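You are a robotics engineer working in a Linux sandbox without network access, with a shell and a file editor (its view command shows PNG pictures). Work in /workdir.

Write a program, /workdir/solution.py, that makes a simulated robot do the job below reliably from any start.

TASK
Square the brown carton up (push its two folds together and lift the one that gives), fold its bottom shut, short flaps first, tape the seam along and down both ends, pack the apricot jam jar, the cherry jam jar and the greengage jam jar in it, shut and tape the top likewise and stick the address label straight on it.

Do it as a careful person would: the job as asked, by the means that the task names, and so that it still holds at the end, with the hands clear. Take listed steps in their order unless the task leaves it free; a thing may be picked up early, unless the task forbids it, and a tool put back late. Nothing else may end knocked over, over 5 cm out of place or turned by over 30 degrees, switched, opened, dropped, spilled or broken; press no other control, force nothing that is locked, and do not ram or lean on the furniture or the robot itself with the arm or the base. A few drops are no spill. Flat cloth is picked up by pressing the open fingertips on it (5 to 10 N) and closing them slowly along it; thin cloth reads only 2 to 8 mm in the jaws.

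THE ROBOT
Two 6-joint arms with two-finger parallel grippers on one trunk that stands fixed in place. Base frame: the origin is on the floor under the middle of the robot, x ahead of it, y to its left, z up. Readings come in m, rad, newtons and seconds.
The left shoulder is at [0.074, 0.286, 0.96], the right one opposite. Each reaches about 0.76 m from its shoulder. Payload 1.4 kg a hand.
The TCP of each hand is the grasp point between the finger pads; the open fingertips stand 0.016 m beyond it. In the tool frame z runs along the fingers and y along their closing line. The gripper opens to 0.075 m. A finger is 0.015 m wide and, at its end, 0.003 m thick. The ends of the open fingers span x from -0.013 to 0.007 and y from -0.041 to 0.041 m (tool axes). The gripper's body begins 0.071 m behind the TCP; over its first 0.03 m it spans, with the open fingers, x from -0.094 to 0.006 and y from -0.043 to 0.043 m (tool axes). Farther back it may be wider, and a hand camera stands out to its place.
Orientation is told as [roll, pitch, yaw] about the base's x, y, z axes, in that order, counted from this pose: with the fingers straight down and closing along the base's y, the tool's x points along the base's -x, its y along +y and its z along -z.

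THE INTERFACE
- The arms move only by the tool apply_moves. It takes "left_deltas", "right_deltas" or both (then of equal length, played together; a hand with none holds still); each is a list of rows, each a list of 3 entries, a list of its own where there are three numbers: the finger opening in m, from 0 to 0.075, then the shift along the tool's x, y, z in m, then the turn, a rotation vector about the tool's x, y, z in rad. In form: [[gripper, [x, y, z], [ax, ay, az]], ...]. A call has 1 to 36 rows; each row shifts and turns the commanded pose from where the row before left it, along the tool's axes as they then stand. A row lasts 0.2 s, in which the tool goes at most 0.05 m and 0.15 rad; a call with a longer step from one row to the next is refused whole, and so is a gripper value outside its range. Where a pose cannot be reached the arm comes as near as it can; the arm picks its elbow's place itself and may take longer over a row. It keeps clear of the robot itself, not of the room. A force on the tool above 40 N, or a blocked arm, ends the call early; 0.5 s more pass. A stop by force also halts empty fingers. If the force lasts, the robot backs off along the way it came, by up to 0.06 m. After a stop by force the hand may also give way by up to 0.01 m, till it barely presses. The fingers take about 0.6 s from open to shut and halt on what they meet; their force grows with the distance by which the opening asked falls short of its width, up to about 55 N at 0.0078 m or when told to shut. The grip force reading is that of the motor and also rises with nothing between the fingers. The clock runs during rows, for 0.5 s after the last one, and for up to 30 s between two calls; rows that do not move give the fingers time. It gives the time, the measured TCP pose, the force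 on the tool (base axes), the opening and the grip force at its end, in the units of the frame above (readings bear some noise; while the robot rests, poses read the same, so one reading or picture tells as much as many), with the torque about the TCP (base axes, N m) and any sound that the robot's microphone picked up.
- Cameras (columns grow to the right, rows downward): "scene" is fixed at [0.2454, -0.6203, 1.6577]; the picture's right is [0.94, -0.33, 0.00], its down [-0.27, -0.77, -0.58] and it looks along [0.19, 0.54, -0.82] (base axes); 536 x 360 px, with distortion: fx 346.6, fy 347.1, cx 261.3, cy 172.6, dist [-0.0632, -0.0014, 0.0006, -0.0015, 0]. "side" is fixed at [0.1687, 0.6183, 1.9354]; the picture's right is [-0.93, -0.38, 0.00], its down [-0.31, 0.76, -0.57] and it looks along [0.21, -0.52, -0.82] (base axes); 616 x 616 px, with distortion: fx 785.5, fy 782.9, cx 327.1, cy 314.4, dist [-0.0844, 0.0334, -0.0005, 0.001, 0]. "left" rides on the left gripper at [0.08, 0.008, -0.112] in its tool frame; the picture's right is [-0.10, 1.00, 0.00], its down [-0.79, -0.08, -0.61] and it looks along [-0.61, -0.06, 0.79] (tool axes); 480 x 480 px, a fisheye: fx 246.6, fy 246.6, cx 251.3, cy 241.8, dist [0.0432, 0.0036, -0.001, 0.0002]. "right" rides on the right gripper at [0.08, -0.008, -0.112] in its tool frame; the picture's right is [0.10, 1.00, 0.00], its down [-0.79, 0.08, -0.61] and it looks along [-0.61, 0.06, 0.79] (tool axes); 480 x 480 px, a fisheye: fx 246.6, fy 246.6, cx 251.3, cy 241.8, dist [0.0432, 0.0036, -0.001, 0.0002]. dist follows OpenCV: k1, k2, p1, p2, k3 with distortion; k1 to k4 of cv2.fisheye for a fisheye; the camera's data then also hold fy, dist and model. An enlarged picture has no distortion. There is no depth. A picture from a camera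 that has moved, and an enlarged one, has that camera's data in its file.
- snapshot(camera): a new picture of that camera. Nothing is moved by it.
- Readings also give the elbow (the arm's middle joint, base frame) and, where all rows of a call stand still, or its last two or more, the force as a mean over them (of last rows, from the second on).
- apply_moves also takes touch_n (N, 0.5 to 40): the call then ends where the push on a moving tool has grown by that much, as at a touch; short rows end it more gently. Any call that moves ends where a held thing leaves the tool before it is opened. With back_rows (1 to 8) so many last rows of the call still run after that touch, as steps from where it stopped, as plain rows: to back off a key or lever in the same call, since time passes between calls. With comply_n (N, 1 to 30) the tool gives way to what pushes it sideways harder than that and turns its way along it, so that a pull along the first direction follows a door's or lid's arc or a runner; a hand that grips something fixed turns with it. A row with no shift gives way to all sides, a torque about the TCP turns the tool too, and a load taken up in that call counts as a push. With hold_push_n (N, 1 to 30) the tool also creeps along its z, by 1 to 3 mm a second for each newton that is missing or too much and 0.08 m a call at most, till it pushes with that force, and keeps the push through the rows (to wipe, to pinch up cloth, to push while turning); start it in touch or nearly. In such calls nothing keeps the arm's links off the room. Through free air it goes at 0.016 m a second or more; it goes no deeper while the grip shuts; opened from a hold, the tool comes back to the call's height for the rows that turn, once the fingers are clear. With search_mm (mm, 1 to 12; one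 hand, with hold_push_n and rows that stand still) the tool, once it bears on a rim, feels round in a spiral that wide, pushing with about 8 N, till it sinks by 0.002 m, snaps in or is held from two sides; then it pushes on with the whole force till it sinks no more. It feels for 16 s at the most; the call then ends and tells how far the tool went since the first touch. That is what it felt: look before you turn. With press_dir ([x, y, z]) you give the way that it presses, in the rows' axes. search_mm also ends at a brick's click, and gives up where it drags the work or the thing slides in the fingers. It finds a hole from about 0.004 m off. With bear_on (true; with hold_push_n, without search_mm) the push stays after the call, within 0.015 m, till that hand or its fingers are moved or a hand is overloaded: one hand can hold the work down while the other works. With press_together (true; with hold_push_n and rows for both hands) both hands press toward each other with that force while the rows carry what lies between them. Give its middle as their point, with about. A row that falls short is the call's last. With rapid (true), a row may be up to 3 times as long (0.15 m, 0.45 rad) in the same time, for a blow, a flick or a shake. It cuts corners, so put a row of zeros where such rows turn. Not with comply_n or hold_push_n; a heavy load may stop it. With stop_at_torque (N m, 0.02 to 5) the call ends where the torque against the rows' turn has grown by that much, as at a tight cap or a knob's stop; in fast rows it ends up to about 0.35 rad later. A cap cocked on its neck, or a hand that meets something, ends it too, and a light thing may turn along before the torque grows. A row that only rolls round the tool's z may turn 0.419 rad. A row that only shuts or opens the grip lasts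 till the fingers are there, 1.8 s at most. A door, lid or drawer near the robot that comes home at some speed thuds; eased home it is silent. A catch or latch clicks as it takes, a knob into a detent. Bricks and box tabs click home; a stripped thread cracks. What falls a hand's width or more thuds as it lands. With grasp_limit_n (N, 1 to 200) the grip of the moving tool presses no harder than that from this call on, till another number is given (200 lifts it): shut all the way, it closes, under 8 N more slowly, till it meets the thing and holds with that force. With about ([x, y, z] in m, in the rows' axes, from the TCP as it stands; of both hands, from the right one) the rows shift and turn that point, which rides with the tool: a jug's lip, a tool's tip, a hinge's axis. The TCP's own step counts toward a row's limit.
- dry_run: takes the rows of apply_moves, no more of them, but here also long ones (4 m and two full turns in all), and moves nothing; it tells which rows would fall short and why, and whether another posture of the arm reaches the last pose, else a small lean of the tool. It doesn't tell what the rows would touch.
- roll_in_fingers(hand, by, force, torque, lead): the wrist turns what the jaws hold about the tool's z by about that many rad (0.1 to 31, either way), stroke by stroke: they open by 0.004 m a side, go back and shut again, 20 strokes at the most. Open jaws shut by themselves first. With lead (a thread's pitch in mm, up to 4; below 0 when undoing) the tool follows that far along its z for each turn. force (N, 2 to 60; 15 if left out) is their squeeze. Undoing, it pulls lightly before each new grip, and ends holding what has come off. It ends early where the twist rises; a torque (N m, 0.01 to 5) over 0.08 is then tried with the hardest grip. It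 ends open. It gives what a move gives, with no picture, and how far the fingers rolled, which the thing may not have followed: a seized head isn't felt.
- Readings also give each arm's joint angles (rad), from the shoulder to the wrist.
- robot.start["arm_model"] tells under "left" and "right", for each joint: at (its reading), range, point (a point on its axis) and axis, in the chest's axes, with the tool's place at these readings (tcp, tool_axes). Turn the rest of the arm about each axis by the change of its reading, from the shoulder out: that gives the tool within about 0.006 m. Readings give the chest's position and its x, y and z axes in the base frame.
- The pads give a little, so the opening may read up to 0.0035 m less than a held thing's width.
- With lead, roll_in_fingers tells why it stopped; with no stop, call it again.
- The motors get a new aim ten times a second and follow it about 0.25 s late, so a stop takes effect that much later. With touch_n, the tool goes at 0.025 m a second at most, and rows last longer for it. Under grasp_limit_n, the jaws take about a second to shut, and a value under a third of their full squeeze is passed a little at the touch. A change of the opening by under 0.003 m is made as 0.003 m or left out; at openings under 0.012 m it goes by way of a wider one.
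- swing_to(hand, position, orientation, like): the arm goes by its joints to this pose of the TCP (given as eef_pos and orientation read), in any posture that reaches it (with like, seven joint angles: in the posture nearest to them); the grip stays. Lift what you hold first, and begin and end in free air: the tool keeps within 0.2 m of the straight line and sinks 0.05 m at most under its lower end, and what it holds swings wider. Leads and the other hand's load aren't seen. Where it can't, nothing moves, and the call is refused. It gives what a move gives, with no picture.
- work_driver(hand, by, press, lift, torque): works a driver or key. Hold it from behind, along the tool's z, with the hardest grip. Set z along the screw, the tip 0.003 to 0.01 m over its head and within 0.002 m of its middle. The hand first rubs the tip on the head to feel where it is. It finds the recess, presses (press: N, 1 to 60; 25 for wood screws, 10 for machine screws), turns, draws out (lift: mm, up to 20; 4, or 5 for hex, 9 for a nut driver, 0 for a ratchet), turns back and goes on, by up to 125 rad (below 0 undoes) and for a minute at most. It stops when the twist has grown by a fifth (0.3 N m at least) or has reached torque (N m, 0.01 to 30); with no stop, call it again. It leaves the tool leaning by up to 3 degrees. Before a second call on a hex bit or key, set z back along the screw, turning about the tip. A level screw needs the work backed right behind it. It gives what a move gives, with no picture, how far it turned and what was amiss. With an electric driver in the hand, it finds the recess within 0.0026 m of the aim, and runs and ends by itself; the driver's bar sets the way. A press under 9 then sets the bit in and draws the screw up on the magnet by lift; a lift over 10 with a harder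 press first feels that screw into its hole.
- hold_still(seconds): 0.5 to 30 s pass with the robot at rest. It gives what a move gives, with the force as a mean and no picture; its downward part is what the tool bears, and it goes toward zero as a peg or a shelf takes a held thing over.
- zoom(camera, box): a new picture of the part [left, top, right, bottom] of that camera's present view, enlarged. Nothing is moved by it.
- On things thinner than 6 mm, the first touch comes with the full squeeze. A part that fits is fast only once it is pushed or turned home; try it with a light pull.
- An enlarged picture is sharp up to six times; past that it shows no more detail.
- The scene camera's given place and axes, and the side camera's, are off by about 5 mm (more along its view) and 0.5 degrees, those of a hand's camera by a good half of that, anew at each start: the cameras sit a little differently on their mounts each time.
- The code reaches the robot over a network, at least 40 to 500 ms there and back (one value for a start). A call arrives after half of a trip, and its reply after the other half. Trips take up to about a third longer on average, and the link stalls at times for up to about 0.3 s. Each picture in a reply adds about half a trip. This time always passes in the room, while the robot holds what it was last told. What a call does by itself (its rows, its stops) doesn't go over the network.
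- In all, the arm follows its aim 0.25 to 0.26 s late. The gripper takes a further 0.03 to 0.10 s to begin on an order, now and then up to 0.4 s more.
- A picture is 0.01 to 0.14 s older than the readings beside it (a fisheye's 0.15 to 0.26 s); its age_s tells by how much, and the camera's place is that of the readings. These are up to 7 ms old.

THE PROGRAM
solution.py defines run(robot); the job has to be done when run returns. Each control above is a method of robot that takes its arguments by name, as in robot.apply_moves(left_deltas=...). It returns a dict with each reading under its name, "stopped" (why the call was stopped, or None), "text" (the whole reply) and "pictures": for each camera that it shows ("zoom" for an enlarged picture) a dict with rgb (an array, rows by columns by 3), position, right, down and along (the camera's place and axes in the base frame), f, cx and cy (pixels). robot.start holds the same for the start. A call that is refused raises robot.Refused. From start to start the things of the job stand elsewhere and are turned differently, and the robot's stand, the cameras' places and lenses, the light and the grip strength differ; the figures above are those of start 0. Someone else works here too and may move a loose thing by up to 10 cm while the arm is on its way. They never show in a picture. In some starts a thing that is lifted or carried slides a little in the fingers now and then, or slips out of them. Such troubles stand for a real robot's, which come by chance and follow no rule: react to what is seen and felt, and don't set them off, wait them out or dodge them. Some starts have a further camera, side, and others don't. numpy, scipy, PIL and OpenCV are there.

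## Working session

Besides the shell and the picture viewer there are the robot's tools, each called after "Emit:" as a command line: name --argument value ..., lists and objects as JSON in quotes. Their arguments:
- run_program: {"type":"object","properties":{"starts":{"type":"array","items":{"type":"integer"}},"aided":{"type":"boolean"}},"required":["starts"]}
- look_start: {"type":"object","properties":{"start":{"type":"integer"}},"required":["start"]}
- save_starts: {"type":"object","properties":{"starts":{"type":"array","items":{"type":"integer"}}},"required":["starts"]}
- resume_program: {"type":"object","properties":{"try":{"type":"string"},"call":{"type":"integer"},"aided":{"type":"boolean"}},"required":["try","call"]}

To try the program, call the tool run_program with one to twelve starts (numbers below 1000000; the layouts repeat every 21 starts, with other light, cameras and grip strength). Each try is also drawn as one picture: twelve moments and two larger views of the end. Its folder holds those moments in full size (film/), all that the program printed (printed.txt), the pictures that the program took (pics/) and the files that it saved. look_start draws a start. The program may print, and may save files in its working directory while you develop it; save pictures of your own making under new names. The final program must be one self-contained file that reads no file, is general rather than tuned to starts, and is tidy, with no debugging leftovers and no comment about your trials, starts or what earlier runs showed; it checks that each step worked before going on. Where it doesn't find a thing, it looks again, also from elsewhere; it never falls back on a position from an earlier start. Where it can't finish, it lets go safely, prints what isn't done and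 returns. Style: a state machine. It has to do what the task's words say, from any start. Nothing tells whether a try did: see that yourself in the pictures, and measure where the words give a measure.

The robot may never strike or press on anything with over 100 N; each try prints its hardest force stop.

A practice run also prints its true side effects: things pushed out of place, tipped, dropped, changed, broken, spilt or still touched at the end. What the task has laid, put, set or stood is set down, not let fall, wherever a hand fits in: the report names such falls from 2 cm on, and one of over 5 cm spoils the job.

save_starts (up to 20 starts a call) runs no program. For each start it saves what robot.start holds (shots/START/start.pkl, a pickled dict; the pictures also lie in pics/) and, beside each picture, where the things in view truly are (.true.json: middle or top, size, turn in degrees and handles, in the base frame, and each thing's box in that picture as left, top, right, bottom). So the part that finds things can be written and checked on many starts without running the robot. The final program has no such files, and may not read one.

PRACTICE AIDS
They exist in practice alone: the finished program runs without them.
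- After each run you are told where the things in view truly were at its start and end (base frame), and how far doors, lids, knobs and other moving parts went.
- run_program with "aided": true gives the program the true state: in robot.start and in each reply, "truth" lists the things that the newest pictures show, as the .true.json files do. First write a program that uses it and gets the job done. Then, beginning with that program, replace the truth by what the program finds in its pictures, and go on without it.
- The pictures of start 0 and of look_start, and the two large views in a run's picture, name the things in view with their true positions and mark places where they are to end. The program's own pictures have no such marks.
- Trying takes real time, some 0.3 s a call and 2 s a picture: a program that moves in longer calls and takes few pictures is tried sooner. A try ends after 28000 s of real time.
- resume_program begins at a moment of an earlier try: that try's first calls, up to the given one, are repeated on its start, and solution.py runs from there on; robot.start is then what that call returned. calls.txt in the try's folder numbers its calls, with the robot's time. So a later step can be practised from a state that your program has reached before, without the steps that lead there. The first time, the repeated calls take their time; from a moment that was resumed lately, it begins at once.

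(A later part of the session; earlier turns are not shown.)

```bash
cd /workdir/dev; ls; cat kin.py motion.py shapes.py main.py
```

```text
bot0.py
col.py
dbg.py
dog.py
e1.py
e2.py
e_door.py
e_gun.py
e_long.py
e_over.py
e_pinhook.py
e_short.py
e_stand.py
e_wedge.py
job1.py
kin.py
main.py
mk.sh
mock.py
mont.py
motion.py
off.py
reg.py
shapes.py
import math, time
import numpy as np
import cv2
from scipy.spatial.transform import Rotation as Rot

def vec(*a): return np.array(a, float)
def unit(v):
    v = np.asarray(v, float); return v / (np.linalg.norm(v) + 1e-12)
def norm(v): return float(np.linalg.norm(v))
def rotv(v): return Rot.from_rotvec(v).as_matrix()
def logr(R): return Rot.from_matrix(R).as_rotvec()
def rx(a): return rotv([a, 0, 0])
def ry(a): return rotv([0, a, 0])
def rz(a): return rotv([0, 0, a])
rad = math.radians
deg = math.degrees
X, Y, Z = np.eye(3)
DOWN = np.diag([-1., 1, -1])
def from_rpy(o): return Rot.from_euler('xyz', o).as_matrix() @ DOWN
def to_rpy(R): return Rot.from_matrix(R @ DOWN).as_euler('xyz')
def frame(z, x=None, y=None):
    z = unit(z)
    if x is not None:
        x = unit(np.asarray(x, float) - np.dot(x, z) * z); y = np.cross(z, x)
    else:
        y = unit(np.asarray(y, float) - np.dot(y, z) * z); x = np.cross(y, z)
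    return np.column_stack([x, y, z])

BASE = {'left': vec(.06, .3, .96), 'right': vec(.06, -.3, .96)}
LO = vec(-2.58, -1.535, .035, -1.535, .035, -2.059)
HI = vec(3.01, 2.059, 3.054, 1.535, 3.106, 2.059)
UP, FORE, BEND, L4, L5, OFF = .264, .2523, .2403, .074, .167, .044
def ik(hand, p, R):
    sg = 1 if hand == 'right' else -1
    w = p - OFF * R[:, 0] - L5 * R[:, 2] - BASE[hand]
    az = math.atan2(w[1], w[0])
    f, l = vec(math.cos(az), math.sin(az), 0), vec(-math.sin(az), math.cos(az), 0)
    z = R[:, 2]
    pitch = math.atan2(z @ f, z[2]) % (2 * math.pi)
    side = math.asin(np.clip(z @ l, -1, 1))
    a5 = -math.cos(pitch) * f + math.sin(pitch) * Z
    roll = math.atan2(np.cross(-a5, R[:, 0]) @ z, -a5 @ R[:, 0])
    r, h = w @ f - .02 - L4 * math.sin(pitch), w[2] - L4 * math.cos(pitch)
    d = math.hypot(r, h)
    c = (d * d - UP * UP - FORE * FORE) / (2 * UP * FORE)
    e = math.acos(np.clip(c, -1, 1))
    q2 = math.atan2(r, h) - math.atan2(FORE * math.sin(e), UP + FORE * math.cos(e))
    q3 = e + BEND
    q = vec(sg * az, q2, q3, pitch - q2 - q3, math.pi / 2 - sg * side, sg * roll)
    return q, UP + FORE - d
HAND_BALLS = np.array([[-.08, -.029, -.086, .022], [-.08, .029, -.086, .022], [-.008, -.029, -.086, .022], [-.008, .029, -.086, .022],
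                       [-.07, -.05, -.06, .026], [-.07, .05, -.06, .026], [.08, 0, -.112, .025], [-.044, 0, -.115, .034],
                       [-.044, 0, -.167, .036]])
def trunk_gap(p, R):
    balls = p + HAND_BALLS[:, :3] @ R.T
    chest = np.hypot(np.maximum(balls[:, 0] - .162, 0), np.maximum(balls[:, 2] - .852, 0))
    post = np.hypot(np.maximum(np.hypot(balls[:, 0] - .06, np.abs(balls[:, 1]) - .3) - .057, 0), np.maximum(balls[:, 2] - .99, 0))
    return np.min(np.minimum(chest, post) - HAND_BALLS[:, 3])
def margin(hand, p, R):
    q, slack = ik(hand, p, R)
    return min(np.min(q - LO), np.min(HI - q), slack * 8, trunk_gap(p, R) * 8)
ARM_BALLS = np.array([
    [0, -7, 0, 5, 9], [0, -4, 34, -16, 21], [0, -4, -34, -16, 21], [0, -78, 45, -65, 19], [0, -78, -45, -65, 19], [0, -10, 36, -60, 27],
    [0, -10, -36, -60, 27], [0, -60, 0, -92, 37], [0, 86, 0, -122, 14], [0, 25, 0, -124, 12], [0, -44, 0, -161, 34],
    [1, 0, 0, -67, 48], [1, 16, 0, -36, 30], [1, -51, 0, -33, 33], [1, 20, 0, 5, 22], [1, -71, 0, -1, 33],
    [2, 0, 0, 0, 46], [2, -7, 0, -66, 43], [2, -4, 0, -121, 34], [2, -5, 0, -189, 48], [2, 10, 0, -254, 57]])
def arm_gap(left, right):
    """The room between the two arms at these poses, the hands' room from each other left out."""
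    link, centres = ARM_BALLS[:, 0], []
    for hand, (p, R) in ('left', left), ('right', right):
        _, elbow, knuckle, wrist = fk(hand, ik(hand, p, R)[0])[2]
        side = np.cross(Z, wrist - BASE[hand])
        origins = np.array([p, wrist, knuckle])
        axes = np.array([R, frame(wrist - knuckle, y=side), frame(knuckle - elbow, y=side)])
        centres.append(origins[link] + np.einsum('nij,nj->ni', axes[link], ARM_BALLS[:, 1:4] / 1000))
    gaps = np.linalg.norm(centres[0][:, None] - centres[1], axis=2) - (ARM_BALLS[:, 4:] + ARM_BALLS[:, 4]) / 1000
    in_hand = np.arange(len(link)) < 10
    return gaps[~(in_hand[:, None] & in_hand)].min()
def fk(hand, q):
    sg = 1 if hand == 'right' else -1
    az = sg * q[0]
    f, l = vec(math.cos(az), math.sin(az), 0), vec(-math.sin(az), math.cos(az), 0)
    d = lambda a: math.sin(a) * f + math.cos(a) * Z
    sh = BASE[hand] + .02 * f
    el = sh + UP * d(q[1]); j4 = el + FORE * d(q[1] + q[2] - BEND)
    pitch = q[1] + q[2] + q[3]
    w = j4 + L4 * d(pitch)
    side = -sg * (q[4] - math.pi / 2)
    z = math.cos(side) * d(pitch) + math.sin(side) * l
    a5 = -math.cos(pitch) * f + math.sin(pitch) * Z
    R = frame(z, x=rotv(z * sg * q[5]) @ -a5)
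    return w + L5 * z + OFF * R[:, 0], R, [sh, el, j4, w]
def jacobian(hand, q, point):
    """How a point that rides with the tool moves with each joint."""
    p, R, _ = fk(hand, q)
    local = R.T @ (point - p)
    cols = []
    for e in np.eye(6) * 1e-4:
        p2, R2, _ = fk(hand, q + e)
        cols.append((p2 + R2 @ local - point) / 1e-4)
    return np.column_stack(cols)
def project(cam, P):
    P = np.asarray(P, float); d = P - cam['position']
    x, y, z = d @ cam['right'], d @ cam['down'], d @ cam['along']
    k = cam.get('dist')
    if cam.get('model') == 'fisheye':
        r = np.hypot(x, y) + 1e-12; t = np.arctan2(r, z); t2 = t * t
        s = t * (1 + t2 * (k[0] + t2 * (k[1] + t2 * (k[2] + t2 * k[3])))) / r
        u, v = x * s, y * s
    else:
        u, v = x / z, y / z
        if k is not None:
            r2 = u * u + v * v; s = 1 + r2 * (k[0] + r2 * (k[1] + r2 * k[4]))
            u, v = u * s + 2 * k[2] * u * v + k[3] * (r2 + 2 * u * u), v * s + k[2] * (r2 + 2 * v * v) + 2 * k[3] * u * v
    return np.stack([cam['cx'] + cam['f'] * u, cam['cy'] + cam.get('fy', cam['f']) * v], -1)

HANDS = ('left', 'right')
DEAD_BAND = vec(.007, .021, .017, .018, .017, .014)
SAG = vec(0, 0, .003, 0, 0, 0)
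STIFFNESS = vec(80, 80, 80, 10, 10, 10)
MOST_LEAD = .098
TIP = vec(-.003, 0, .016)
NONE = np.zeros(3)


class Aim:
    """Where a point of the tool is to be, how the tool is turned, and the force it is to exert there."""
    def __init__(self, p, R, grip=None, force=NONE, point=NONE, by_joints=False):
        self.p, self.R, self.grip = np.array(p, float), R, grip
        self.force, self.point, self.by_joints = np.array(force, float), np.array(point, float), by_joints

    @property
    def tcp(self):
        return self.p - self.R @ self.point

    def at(self, point):
        return self.tcp + self.R @ point

    def but(self, shift=NONE, **changes):
        fields = dict(p=self.p, R=self.R, grip=self.grip, force=self.force, point=self.point)
        if 'point' in changes:
            fields['p'] = self.at(changes['point'])
        fields.update(changes)
        fields['p'] = fields['p'] + shift
        return Aim(**fields)

    def toward(self, other, t, hand):
        force = self.force + (other.force - self.force) * t
        grip = self.grip if other.grip is None else other.grip
        if other.by_joints:
            q0, q1 = ik(hand, self.tcp, self.R)[0], ik(hand, other.tcp, other.R)[0]
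            p, R, _ = fk(hand, q0 + (q1 - q0) * t)
            return Aim(p + R @ other.point, R, grip, force, other.point)
        p0 = self.at(other.point)
        return Aim(p0 + (other.p - p0) * t, self.R @ rotv(logr(self.R.T @ other.R) * t), grip, force, other.point)


class Arm:
    """Turns aims into commands that make up for the joints' friction and softness."""
    def __init__(self, hand, reading):
        self.hand = hand
        self.read(reading)
        self.aim = Aim(self.p, self.R, min(self.width, .075))
        self.sent = (self.p, self.R)
        self.q_aim = self.q
        self.lag, self.trim = np.zeros(6), np.zeros(6)
        self.load = None

    def read(self, reading):
        self.p, self.R = vec(*reading[self.hand + '_eef_pos']), from_rpy(reading[self.hand + '_orientation'])
        self.force, self.width = vec(*reading[self.hand + '_contact_force']), reading[self.hand + '_grip_width']
        self.q = ik(self.hand, self.p, self.R)[0]

    def at(self, point):
        return self.p + self.R @ point

    def command(self, aim):
        q = ik(self.hand, aim.tcp, aim.R)[0]
        self.lag = np.clip(self.lag + (q - self.q_aim) / .003, -1, 1)
        self.aim, self.q_aim = aim, q
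        torque = np.zeros(6)
        if aim.force.any():
            torque += jacobian(self.hand, q, aim.p).T @ aim.force
        if self.load is not None:
            weight, centre = self.load
            torque += jacobian(self.hand, q, aim.at(centre)).T @ (Z * weight)
        lead = DEAD_BAND * self.lag - SAG + self.trim + torque / STIFFNESS
        lead *= min(1, MOST_LEAD / (norm(fk(self.hand, q + lead)[0] - aim.tcp) + 1e-6))
        return fk(self.hand, np.clip(q + lead, SEND_LO, SEND_HI))[:2]

    def row_to(self, pose, grip):
        (p0, R0), self.sent = self.sent, pose
        return [float(np.clip(grip, 0, .075)), (R0.T @ (pose[0] - p0)).tolist(), logr(R0.T @ pose[1]).tolist()]

    def rebase(self, poses, why):
        """After a stop the command is the measured pose, or lies on the path as far along as the tool got."""
        best = None
        if 'measured' in why:
            best, poses = (0, (self.p, self.R)), []
        for (p0, R0), (p1, R1) in zip(poses, poses[1:]):
            for t in np.linspace(0, 1, 11):
                p, R = p0 + (p1 - p0) * t, R0 @ rotv(logr(R0.T @ R1) * t)
                miss = norm(p - self.p) + .1 * norm(logr(R.T @ self.R))
                if best is None or miss < best[0]:
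                    best = miss, (p, R)
        self.sent = best[1]
        self.aim, self.q_aim = Aim(self.p, self.R, self.aim.grip), self.q


SEND_LO, SEND_HI = LO + vec(.01, .01, .3, .008, .01, .01), HI - .008


class Body:
    """Both arms."""
    def __init__(self, robot):
        self.robot = robot
        self.arms = {hand: Arm(hand, robot.start) for hand in HANDS}
        self.left, self.right = self.arms['left'], self.arms['right']
        self.heard = ''

    def call(self, name, **args):
        reply = getattr(self.robot, name)(**args)
        if 'left_eef_pos' in reply:
            for arm in self.arms.values():
                arm.read(reply)
        return reply

    def move(self, speed=.18, rest=0, options=None, **ways):
        """Plays lists of aims, both hands in step; tells why the robot stopped, if it did."""
        ways = {hand: [way] if isinstance(way, Aim) else list(way) for hand, way in ways.items() if way is not None}
        count = max(len(way) for way in ways.values())
        knots = {hand: [self.arms[hand].aim] for hand in ways}
        lengths = []
        for k in range(count):
            length = 0.
            for hand, way in ways.items():
                a = knots[hand][-1]
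                goal = way[min(k, len(way) - 1)]
                b = goal.but(grip=a.grip if goal.grip is None else goal.grip, by_joints=goal.by_joints)
                knots[hand].append(b)
                middle = a.toward(b, .5, hand)
                length = max(length, norm(middle.tcp - a.tcp) + norm(b.tcp - middle.tcp), norm(logr(a.R.T @ b.R)) / 3.3,
                             norm(b.force - a.force) / 300, .02 * speed if b.grip != a.grip else 0)
            lengths.append(max(length, 1e-4))
        marks = np.concatenate([[0], np.cumsum(lengths)])
        rows = max(1, math.ceil(marks[-1] / (.2 * speed) + .7))
        pace = np.minimum(1, .55 * np.minimum(np.arange(1, rows + 1), np.arange(rows, 0, -1) * .8))
        poses = {hand: [self.arms[hand].sent] for hand in ways}
        grips = {hand: [] for hand in ways}
        for s in list(np.cumsum(pace) / pace.sum() * marks[-1]) + [marks[-1]] * rest:
            k = min(int(np.searchsorted(marks, s - 1e-9)), count) - 1
            t = min(1., (s - marks[k]) / lengths[k])
            aims = {hand: knots[hand][k].toward(knots[hand][k + 1], t, hand) for hand in ways}
            new = {hand: self.arms[hand].command(aims[hand]) for hand in ways}
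            old = {hand: poses[hand][-1] for hand in ways}
            parts = max(1, *(math.ceil(max(norm(new[h][0] - old[h][0]) / .0495, norm(logr(old[h][1].T @ new[h][1])) / .149)) for h in ways))
            for hand in ways:
                (p0, R0), (p1, R1) = old[hand], new[hand]
                for i in range(1, parts + 1):
                    poses[hand].append((p0 + (p1 - p0) * i / parts, R0 @ rotv(logr(R0.T @ R1) * i / parts)))
                    grips[hand].append(aims[hand].grip)
        total = len(next(iter(grips.values())))
        size = math.ceil(total / math.ceil(total / 36))
        for first in range(0, total, size):
            args = {hand + '_deltas': [self.arms[hand].row_to(pose, grip) for pose, grip in
                                       zip(poses[hand][first + 1:first + size + 1], grips[hand][first:])] for hand in ways}
            reply = self.call('apply_moves', **args, **(options or {}))
            if reply['stopped']:
                for hand in HANDS if 'measured' in reply['stopped'] else ways:
                    self.arms[hand].rebase(poses.get(hand, [])[first:first + size + 1], reply['stopped'])
                return reply['stopped']
            if 'out of reach' in reply['text']:
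                for hand in ways:
                    if hand + ' hand out of reach' in reply['text']:
                        self.arms[hand].rebase([], 'measured')
                return 'out of reach'
        return None

    def swing(self, hand, aim):
        """Goes by the joints through free air; this also puts the command on a known pose."""
        arm = self.arms[hand]
        arm.trim = np.zeros(6)
        p, R = arm.command(aim.but(grip=arm.aim.grip))
        self.call('swing_to', hand=hand, position=p.tolist(), orientation=to_rpy(R).tolist())
        arm.sent = (p, R)

    def settle(self, *hands, tries=2, within=.002):
        """Trims the commands until the hands, in free air, read as aimed."""
        for _ in range(tries):
            off = [self.arms[hand] for hand in hands
                   if norm(self.arms[hand].at(self.arms[hand].aim.point) - self.arms[hand].aim.p) > within
                   or norm(logr(self.arms[hand].R.T @ self.arms[hand].aim.R)) > 6 * within]
            if not off:
                return
            for arm in off:
                error = arm.q_aim - arm.q
                big = np.abs(error) > .003
                turned = big & (error * arm.lag < 0)
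                arm.trim += np.where(big & (turned | (np.abs(arm.lag) > .9)), .8 * error, 0)
                arm.lag = np.where(big, np.sign(error), arm.lag)
            self.move(rest=1, **{arm.hand: arm.aim for arm in off})


TABLE = .74
LONG, WIDE, FLAP = .105, .075, .076
SEAM_ON_FLAPS, SEAM_ON_BOTTOM = .174, .103
WORK_YAW = rad(-30)


class Flat:
    """The flat carton: s runs from its left fold to its right one, d from its middle toward the robot."""
    def __init__(self, fold, yaw):
        self.fold, self.yaw = vec(fold[0], fold[1], TABLE), yaw
        self.Q = rz(yaw)
        self.e, self.n = -self.Q[:, 1], -self.Q[:, 0]

    def at(self, s, d, z=0.):
        return self.fold + self.e * s + self.n * d + Z * z


class Box:
    """The standing carton: s runs along the seam away from the robot, t to the left of it, h up from the seam."""
    def __init__(self, centre, yaw, seam):
        self.centre, self.yaw, self.seam = vec(centre[0], centre[1], TABLE), yaw, seam
        self.Q = rz(yaw)
        self.e, self.w = self.Q[:, 0], self.Q[:, 1]

    def at(self, s, t, h=0.):
        return self.centre + self.e * s + self.w * t + Z * (self.seam + h)

    def way(self, s, t, h):
        return self.Q @ vec(s, t, h)


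def pad(opening, side):
    """The end of one finger's pad, in the tool's axes."""
    return vec(-.003, side * opening / 2, .016)


def first_in_reach(options, aims_of, least=.08):
    """The first option whose aims keep the joints off their ends, else the one that comes nearest to that."""
    best = None
    for option in options:
        room = min(margin(hand, aim.tcp, aim.R) for hand, aim in aims_of(option))
        if room >= least:
            return option
        if best is None or room > best[0]:
            best = room, option
    return best[1]


class Trouble(Exception):
    """A step that could not be done."""
```

```bash
cd /workdir/dev; cat job1.py dbg.py mk.sh mock.py dog.py
```

```text
SKEW, HELD_AT = .1, .235


class Job(Body):
    def __init__(self, robot):
        super().__init__(robot)
        self.attempts = {}

    def attempt(self, what, most):
        """Counts the attempts at a step, from 0, and gives up after the last."""
        count = self.attempts[what] = self.attempts.get(what, -1) + 1
        if count >= most:
            raise Trouble('could not ' + what)
        return count

    def park(self, *hands):
        aims = {hand: Aim(vec(.24, .46 if hand == 'left' else -.46, 1.02), DOWN, by_joints=True) for hand in hands}
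        self.move(speed=.3, **aims)

    def survey(self):
        self.find_scene()
        return 'pry'

    def pry(self):
        """Slides a finger under the upper bottom flap of the flat carton, against the other hand, and pinches it."""
        attempt = self.attempt('open the flat carton', 6)
        flat = self.find_flat()
        opening, tip = .06, vec(-.003, .033, .016)
        push = unit(-flat.n - flat.e * .48)

        def hook(s, d, z, tilt, force=NONE):
            return Aim(flat.at(s, d, z), flat.Q @ rz(SKEW) @ ry(-tilt) @ rz(math.pi / 2) @ DOWN, opening, force, tip)

        def pin(z, force=NONE):
            return Aim(flat.at(.125, -.105, z), rz(-.6) @ ry(-.8) @ rz(1.25) @ DOWN, 0, force, TIP)

        low = first_in_reach(np.arange(.95, .6, -.05), lambda tilt: [('right', hook(.275, .146, -.005, tilt))])
        self.move(left=[pin(.13).but(by_joints=True), pin(.04)],
                  right=[hook(.265, .13, .15, low).but(by_joints=True), hook(.265, .1, .03, low)], speed=.25)
        self.settle('left', 'right')
        self.move(left=pin(.008, -Z * 2), right=hook(.265, .1, .006, low, -Z * 2), speed=.05)
        self.show('down')
        level = self.right.at(tip)[2] - .005 + (0, -.003, .003, 0, -.006, .006)[attempt] - TABLE
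        self.move(left=pin(.008, -Z * 6), right=[hook(.27, .11, level + .022, low), hook(.275, .146, level + .016, low),
                                                     hook(.275, .144, level, low)], speed=.07)
        self.settle('right', within=.0015)
        self.show('hover')
        for s, d, z, tilt, force in (.26, .11, -.002, low, 0), (.26, .11, .012, low + .05, 1.2), (.258, .102, .07, 1.02, 2), \
                                    (.248, .079, .06, 1.02, 3.2):
            stopped = self.move(right=hook(s, d, level + z, tilt, push * force + Z * (z > .01) * .5),
                                left=pin(.008, -Z * 6 - push * force / 2), speed=.05)
            self.show('in', 'right'); self.depth()
            if stopped:
                break
        else:
            self.move(right=self.right.aim.but(point=TIP, grip=0, shift=self.right.R[:, 1] * .03), rest=3)
            self.depth(); self.angles(); self.show('shut')
            if .001 < self.right.width < .0055:
                return 'square'
        self.move(left=pin(.06), right=[hook(.26, .09, .025, low), hook(.26, .14, .025, low), hook(.26, .14, .12, low)], speed=.08)
        self.park(*HANDS)
        return 'pry'

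    def hanging(self, place, yaw, tilt):
        """The right hand with the carton hanging from it, and the carton's axes: along, up its flaps, across."""
        Q = rz(yaw) @ ry(math.pi / 2 - tilt)
        aim = Aim(place, Q @ rz(SKEW) @ ry(-math.pi / 2) @ rz(math.pi / 2) @ DOWN, 0, point=TIP)
        return aim, Q @ -Y, Q @ -X, Q @ Z

    def square(self):
        """Lifts the carton by its flap and pushes the free fold toward the held one, well past square."""
        place = vec(.42, self.spot.centre[1] + .04, 1.02)

        def door(angle, force, gap=.007, yaw=.35):
            hold, e, d, w = self.hanging(place, yaw, tilt)
            a = rad(angle)
            along, out = -math.cos(a) * e - math.sin(a) * w, math.cos(a) * w - math.sin(a) * e
            touch = place - e * (HELD_AT - .15) - d * .06 + w * .008 + along * .12 + out * gap
            lean = np.interp(angle, [0, 70], [.3, 1.1])
            return dict(left=Aim(touch, frame(-d - lean * out, x=along), 0, -out * force, TIP),
                        right=hold.but(point=hold.R.T @ (touch - hold.tcp), force=out * force * .9))

        tilt = .45
        for tilt in np.arange(.45, .8, .05):
            if all(margin(hand, aim.tcp, aim.R) > .08 for angle in (0, 60, 130) for hand, aim in door(angle, 0).items()):
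                break
        held = self.right.aim.but(force=NONE, p=self.right.at(TIP))
        start = door(0, 0, .045)
        self.move(left=self.left.aim.but(vec(-.02, .05, .12), force=NONE), right=held.but(vec(-.01, .02, .05)), speed=.12)
        leaning = start['left'].but(Z * .05, R=ry(-.25) @ start['left'].R)
        self.move(left=leaning.but(Y * .1, by_joints=True), speed=.25)
        self.move(right=[self.hanging(place + vec(-.01, 0, -.07), .3, .9)[0], self.hanging(place, .35, tilt)[0]], speed=.15)
        self.move(left=[leaning, start['left']], right=start['right'], speed=.15)
        self.angles('hang')
        for angles in [(2, 1), (20, 3.5), (40, 3.5), (60, 3), (80, 2.5), (100, 2), (116, 2), (134, 2)],:
            way = [door(*step) for step in angles]
            self.move(speed=.1, rest=12, **{hand: [aims[hand] for aims in way] for hand in HANDS})
            self.angles('door')
        way = [door(100, 0), door(70, 0, .03)]
        self.move(speed=.12, **{hand: [aims[hand] for aims in way] for hand in HANDS})
        return 'stand'

    def stand(self):
        """Sets the carton down on its top flaps, on one edge first, and eases it over onto the other."""
        box = self.spot
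        yaw = box.yaw + math.pi / 2

        def grip_at(tilt):
            return box.centre + box.e * (HELD_AT - .255) + box.w * (.074 - .206 * math.sin(tilt) + .148 * math.cos(tilt) - .148) \
                + Z * (.206 * math.cos(tilt) + .148 * math.sin(tilt))

        tilt = first_in_reach(np.arange(.2, .52, .03), lambda t: [('right', self.hanging(grip_at(t) + Z * .01, yaw, t)[0])], .04)
        down = self.hanging(grip_at(tilt), yaw, tilt)[0]
        self.move(left=self.left.aim.but(vec(0, .12, .05), force=NONE), speed=.2)
        self.park('left')
        self.move(right=[self.hanging(down.p + Z * .035, yaw, tilt + .1)[0], down.but(Z * .003)], speed=.13)
        self.show('down', 'right'); self.angles(f'tilt {tilt:.2f}')
        opening = .035
        finger = pad(opening, np.sign(down.R[:, 1] @ box.w))
        way = [Aim(grip_at(tilt * k) + Z * .012 * (1 - k) + box.w * .008 * (1 - k), self.hanging(NONE, yaw, tilt + .35 * (1 - k))[0].R,
                   opening, point=finger) for k in (.7, .35, 0)]
        self.move(right=down.but(Z * .003, grip=.012), rest=1)
        self.move(right=way, speed=.1)
        self.angles('eased')
        self.move(right=[way[-1].but(Z * .055 + box.w * .005, R=rotv(box.e * .12) @ way[-1].R), way[-1].but(Z * .095 - box.w * .06, R=rotv(box.e * .12) @ way[-1].R)], speed=.12)
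        self.park('right')
        self.look('stands', box.at(0, 0, -.05))
        return 'fold_short'

import pickle, json, base64
from PIL import Image
np.set_printoptions(precision=4, suppress=True, linewidth=170)
STATE = None; MOCK = False; BODY = None; FROM = None; UNTIL = None; PICS = True
class Dev(Job):
    n = 0; T = {}; state = 'survey'; mock_width = .003
    def call(self, name, **args):
        r = Job.call(self, name, **args); self.n += 1; self.last = r
        if r.get('clock') is not None: self.clock = r['clock']
        if r.get('truth'): self.T = {t['name'].replace('brown carton ', ''): t for t in r['truth']}; self.TT = {**self.TT, **self.T}
        odd = [l for l in r['text'].split('\n') if not l.startswith(('stop', 'clock', 'left_', 'right_', 'chest', 'left joints', 'right joints', 'picture', 'zoom'))]
        if name == 'apply_moves' and (odd or r['stopped']): print(f'[{self.n}]', r['stopped'], [o[:200] for o in odd])
        return r
    def mark(self, tag=''):
        d = {k: v for k, v in self.__dict__.items() if k not in ('robot', 'last')}
        pickle.dump(d, open(f'state_{self.n}.pkl', 'wb')); print(f'== mark {tag} call {self.n} t={self.clock}')
    def show(self, tag, *hs):
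        for h in hs or HANDS:
            a = self.arms[h]
            print(f'{tag} {h[0]} p', np.round(a.at(a.aim.point), 3), 'err', np.round((a.at(a.aim.point) - a.aim.p) * 1e3), 'deg', np.round(np.degrees(logr(a.R @ a.aim.R.T)), 1), 'F', a.force, 'w', a.width, 'm %.2f' % margin(h, a.aim.tcp, a.aim.R))
    def snap(self, cam, name, box=None):
        r = self.call('zoom', camera=cam, box=box) if box else self.call('snapshot', camera=cam)
        p = r['pictures']['zoom' if box else cam]; name = f'p{self.n:03d}_{name}'
        Image.fromarray(p['rgb']).save(name + '.png'); pickle.dump((p, r.get('truth'), {h: (a.p, a.R, a.width) for h, a in self.arms.items()}), open(name + '.pkl', 'wb'))
        return p
    def look(self, name, P, size=.55, cam=None):
        cam = cam or ('side' if 'side' in self.cams else 'scene')
        c = self.cams[cam]; P = np.array(P, float)
        u, v = project(c, P); h = size / 2 * c['f'] / norm(P - c['position']); H, W = c['shape']
        self.snap(cam, name, [int(max(0, u - h * W / H)), int(max(0, v - h)), int(min(W, u + h * W / H)), int(min(H, v + h))])
        self.angles(name)
    def angles(self, tag=''):
        c = self.T.get('brown carton', {}); i = self.T.get('inside', {})
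        print('  ', tag, ' '.join(f"{''.join(w[0] for w in k.split())}={t['now']:.0f}" for k, t in sorted(self.T.items()) if 'now' in t), i.get('top'), i.get('yaw'), 'tilt', c.get('tilt'))
    def depth(self):
        if MOCK: return
        t = self.T.get('back bottom flap'); u = self.T.get('back wall'); v = self.T.get('back top flap')
        if not t or not (u or v): return
        c = vec(*t['centre']); d = unit(c - vec(*(u or v)['centre'])); e = vec(*t['axis']); e = e * np.sign(e @ self.right.R[:, 0])
        p = self.right.at(self.right.aim.point) - c
        print('   in flap: s %.3f depth %.3f off %.3f' % (.255 + p @ e, .0375 - p @ d, p @ np.cross(d, e)), 'tool', np.round(self.right.R[:, 2] @ np.column_stack([e, d, np.cross(d, e)]), 2))
    def world(self):
        T = self.T0; out = []
        for k in ('label feeder', 'jam board', 'apricot jam jar', 'cherry jam jar', 'greengage jam jar'):
            if k in T and k not in getattr(self, 'gone', ()): out.append((k, vec(*T[k]['centre']), rz(rad(T[k]['yaw'])), vec(*T[k]['size']) / 2))
        out.append(('~table', vec(.9, 0, .7), np.eye(3), vec(.62, 1, .04)))
        if self.state not in ('survey', 'pry', 'square', 'stand', 'turn_over'):
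            b = self.spot; H = getattr(self, 'box', b).seam
            out.append(('~carton', b.centre + Z * H / 2, b.Q, vec(.105, .075, H / 2)))
            if self.state in ('fold_short', 'pack'):
                for t in (-1, 1): out.append((f'~long{t}', b.centre + Z * (H + .037) + b.w * t * .073, b.Q, vec(.102, .002, .038)))
            if self.state == 'pack':
                out.pop(-3)
                for t in (-1, 1): out.append((f'short{t}', b.centre + Z * (H + .07) / 2 + b.e * t * .103, b.Q, vec(.002, .075, (H + .07) / 2)))
                for t in (-1, 1): out.append((f'long{t}', b.centre + Z * (H + .075) / 2 + b.w * t * .073, b.Q, vec(.105, .002, (H + .075) / 2)))
        return out
    def find_scene(self):
        T = self.T0; jars = [vec(*t['centre']) for k, t in T.items() if k.endswith('jar')]
        feeder = vec(*T['address label']['centre']) + X * .026; board = vec(*T['jam board']['centre'])
        edge = min(feeder[0] - .075, board[0] - .11)
        self.spot = Box((max(.45, edge + .1), np.clip((feeder[1] + board[1]) / 2 + .03, -.02, .06)), WORK_YAW, SEAM_ON_FLAPS); print('spot', self.spot.centre)
    def find_flat(self):
        i = self.TT['inside']; yaw = rad(i['yaw'] + 90); Q = rz(yaw)
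        return Flat(vec(*i['top']) + Q @ vec(.042, .105, 0), yaw)
    def find_box(self, seam):
        if MOCK: return Box(self.spot.centre, self.spot.yaw, seam)
        self.look('box', self.spot.at(0, 0, -.05))
        i = self.TT['inside']; yaw = (rad(i['yaw']) - WORK_YAW + math.pi / 2) % math.pi + WORK_YAW - math.pi / 2
        th = rad(self.TT.get('left wall', {}).get('now', 90))
        return Box(vec(*i['top']) + rz(rad(i['yaw'])) @ X * -.075 * math.cos(th), yaw, seam)
def run(robot):
    global BODY
    b = BODY = Dev(robot); b.last = robot.start; b.clock = 0
    if STATE:
        import io
        class U(pickle.Unpickler):
            def find_class(s, m, n): return globals()[n] if n in globals() and not m.startswith('numpy') else super().find_class(m, n)
        b.__dict__.update(U(io.BytesIO(base64.b64decode(STATE))).load())
    else:
        b.cams = {k: {**{a: v for a, v in p.items() if a != 'rgb'}, 'shape': p['rgb'].shape[:2]} for k, p in robot.start['pictures'].items()}
        b.T = b.T0 = b.TT = {t['name'].replace('brown carton ', ''): t for t in robot.start.get('truth', [])}
    b.state = FROM or b.state
    for _ in range(60):
        if b.state in (None, UNTIL) or not hasattr(b, b.state): break
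        try:
            b.state = getattr(b, b.state)()
        except Trouble as e:
            print('TROUBLE', e); break
        b.mark(b.state)
#!/bin/bash
# usage: [RES=run/state_N.pkl] [FROM=state] [UNTIL=state] [DOG=s] ./mk.sh [extra files after dbg.py]
cd /workdir/dev; (cat kin.py motion.py shapes.py main.py $(ls see*.py 2>/dev/null) job?.py dbg.py "$@"; if [ -n "$RES" ]; then echo "STATE = '$(base64 -w0 /workdir/runs/$RES)'"; fi; [ -n "$FROM" ] && echo "FROM = '$FROM'"; [ -n "$UNTIL" ] && echo "UNTIL = '$UNTIL'"; sed "s/DOGTIME/${DOG:-600}/g" dog.py) > /workdir/solution.py; python3 -m py_compile /workdir/solution.py && echo ok; date
"""Runs /workdir/solution.py on an ideal arm with a frozen world: catches python errors, unreachable poses, near collisions."""
import sys, os, pickle, json, glob, numpy as np, types, io, contextlib
starts = [int(a) for a in sys.argv[1:]] or [0]
os.makedirs('/tmp/mock', exist_ok=True); os.chdir('/tmp/mock')
m = types.ModuleType('solution'); sys.modules['solution'] = m
exec(compile(open('/workdir/solution.py').read(), 'solution.py', 'exec'), m.__dict__)
exec(open('/workdir/dev/col.py').read(), m.__dict__)
worst = {}; near = {}; seen = {}; COL = int(os.environ.get('COL', 1)); LIM = float(os.environ.get('LIM', .008))
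m.MOCK = True
oc = m.Arm.command
def cmd(self, aim):
    mg = m.margin(self.hand, aim.tcp, aim.R)
    if mg < worst.get(self.hand, (9,))[0]: worst[self.hand] = (mg, np.round(m.ik(self.hand, aim.tcp, aim.R)[0], 2), np.round(aim.tcp, 3))
    r = oc(self, aim)
    b = m.BODY
    if COL and b is not None:
        S = {h: m.hand_spheres(h, a.aim.tcp, a.aim.R, a.aim.grip, a.load is not None and a.load[0] > 3) for h, a in b.arms.items()}
        (n1, P1, r1), (n2, P2, r2) = S['left'], S['right']
        D = np.linalg.norm(P1[:, None] - P2[None], axis=2) - r1[:, None] - r2[None]; i, j = np.unravel_index(D.argmin(), D.shape)
        note(('arms',), D[i, j] - .007, f'L{n1[i]}-R{n2[j]}(+7)')
        self.lead = r
        if all(hasattr(a, 'lead') for a in b.arms.values()): note(('GUARD',), m.arm_gap(b.left.lead, b.right.lead), '')
        note((self.hand, 'TRUNK'), m.trunk_gap(*r) + .003, '')
        if np.linalg.norm(r[0] - aim.tcp) > .088: note((self.hand, 'LEAD'), .088 - np.linalg.norm(r[0] - aim.tcp), '')
        n, P, rr = S[self.hand]
        keep = np.array([k != 'finger' for k in n])
        for name, c, Q, half in b.world():
            d = m.box_dist(P, c, Q, half) - rr
            if name.startswith('~'): d = np.where(keep, d, 1)
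            note((self.hand, name), d.min(), n[d.argmin()])
    return r
def note(k, d, what):
    if d < near.get(k, (9,))[0]: near[k] = (d, what)
m.Arm.command = cmd
om = m.Body.move
def move(self, *a, **k):
    worst.clear(); near.clear(); r = om(self, *a, **k); f = sys._getframe(1)
    while f.f_code.co_name in ('go', 'move'): f = f.f_back
    for h, w in worst.items():
        key = (f.f_lineno, h)
        if w[0] < .05 and w[0] < seen.get(key, 9) - .03: seen[key] = w[0]; print(f'!!! MARGIN {f.f_code.co_name}:{key[0]} {h} {w[0]:.2f}', w[1], w[2])
    for h, w in near.items():
        key = (f.f_lineno, h)
        if w[0] < LIM and w[0] < seen.get(key, 9) - .004: seen[key] = w[0]; print(f'!!! NEAR {f.f_code.co_name}:{key[0]} {h} {w[1]} {w[0]*1e3:.0f}mm')
    return r
m.Body.move = move
oi = m.Arm.read
def read(self, r):
    oi(self, r)
    if hasattr(self, 'aim'):
        self.p, self.R, self.q, self.width = self.aim.tcp, self.aim.R, self.q_aim, self.aim.grip or getattr(m.BODY, 'mock_width', 0)
m.Arm.read = read
m.Dev.show = m.Dev.angles = m.Dev.look = m.Dev.snap = m.Dev.mark = lambda *a, **k: None
class R:
    class Refused(Exception): pass
    def rep(s, **k): return {**S, 'text': 'clock every row is in reach', 'clock': round(R.t, 1), **k}
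    def apply_moves(s, **k):
        for h in m.HANDS:
            for g, d, w in k.get(h + '_deltas', []): assert np.linalg.norm(d) <= .05 and np.linalg.norm(w) <= .15 and 0 <= g <= .075
        R.t += .7 + .2 * max(len(k.get(h + '_deltas', [])) for h in m.HANDS); return s.rep()
    def hold_still(s, seconds): R.t += seconds; return s.rep()
    def zoom(s, camera, box): return s.rep(pictures={'zoom': S['pictures'][camera]})
    def __getattr__(s, n): return lambda **k: s.rep()
for start in starts:
    S = pickle.load(open(f'/workdir/shots/{start}/start.pkl', 'rb')); T = {}
    for f in glob.glob(f'/workdir/shots/{start}/pics/*.true.json'):
        for t in json.load(open(f))['things']: T[t['name']] = t
    S['truth'] = list(T.values()); R.start = S; R.t = 0; seen.clear(); m.BODY = None
    print('--- start', start); m.run(R()); print('sim time %.0f' % R.t)


_run = run
def run(robot):
    import os, signal, threading, traceback
    def bark(*a):
        print('WATCHDOG', flush=True); traceback.print_stack(); raise SystemExit(1)
    try:
        signal.signal(signal.SIGALRM, bark); signal.alarm(DOGTIME)
    except Exception as e:
        print('no alarm', e)
    t = threading.Timer(DOGTIME + 30, lambda: os._exit(3)); t.daemon = True; t.start()
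    t0 = time.time()
    import sys, types
    if __name__ not in sys.modules or not hasattr(sys.modules[__name__], "Arm"):
        m = sys.modules.get(Arm.__module__) or sys.modules.setdefault(Arm.__module__, types.ModuleType(Arm.__module__))
        m.__dict__.update({k: v for k, v in globals().items() if isinstance(v, type) and v.__module__ == Arm.__module__})
    try:
        _run(robot)
    finally:
        t.cancel(); print('wall %.0f s' % (time.time() - t0))
```

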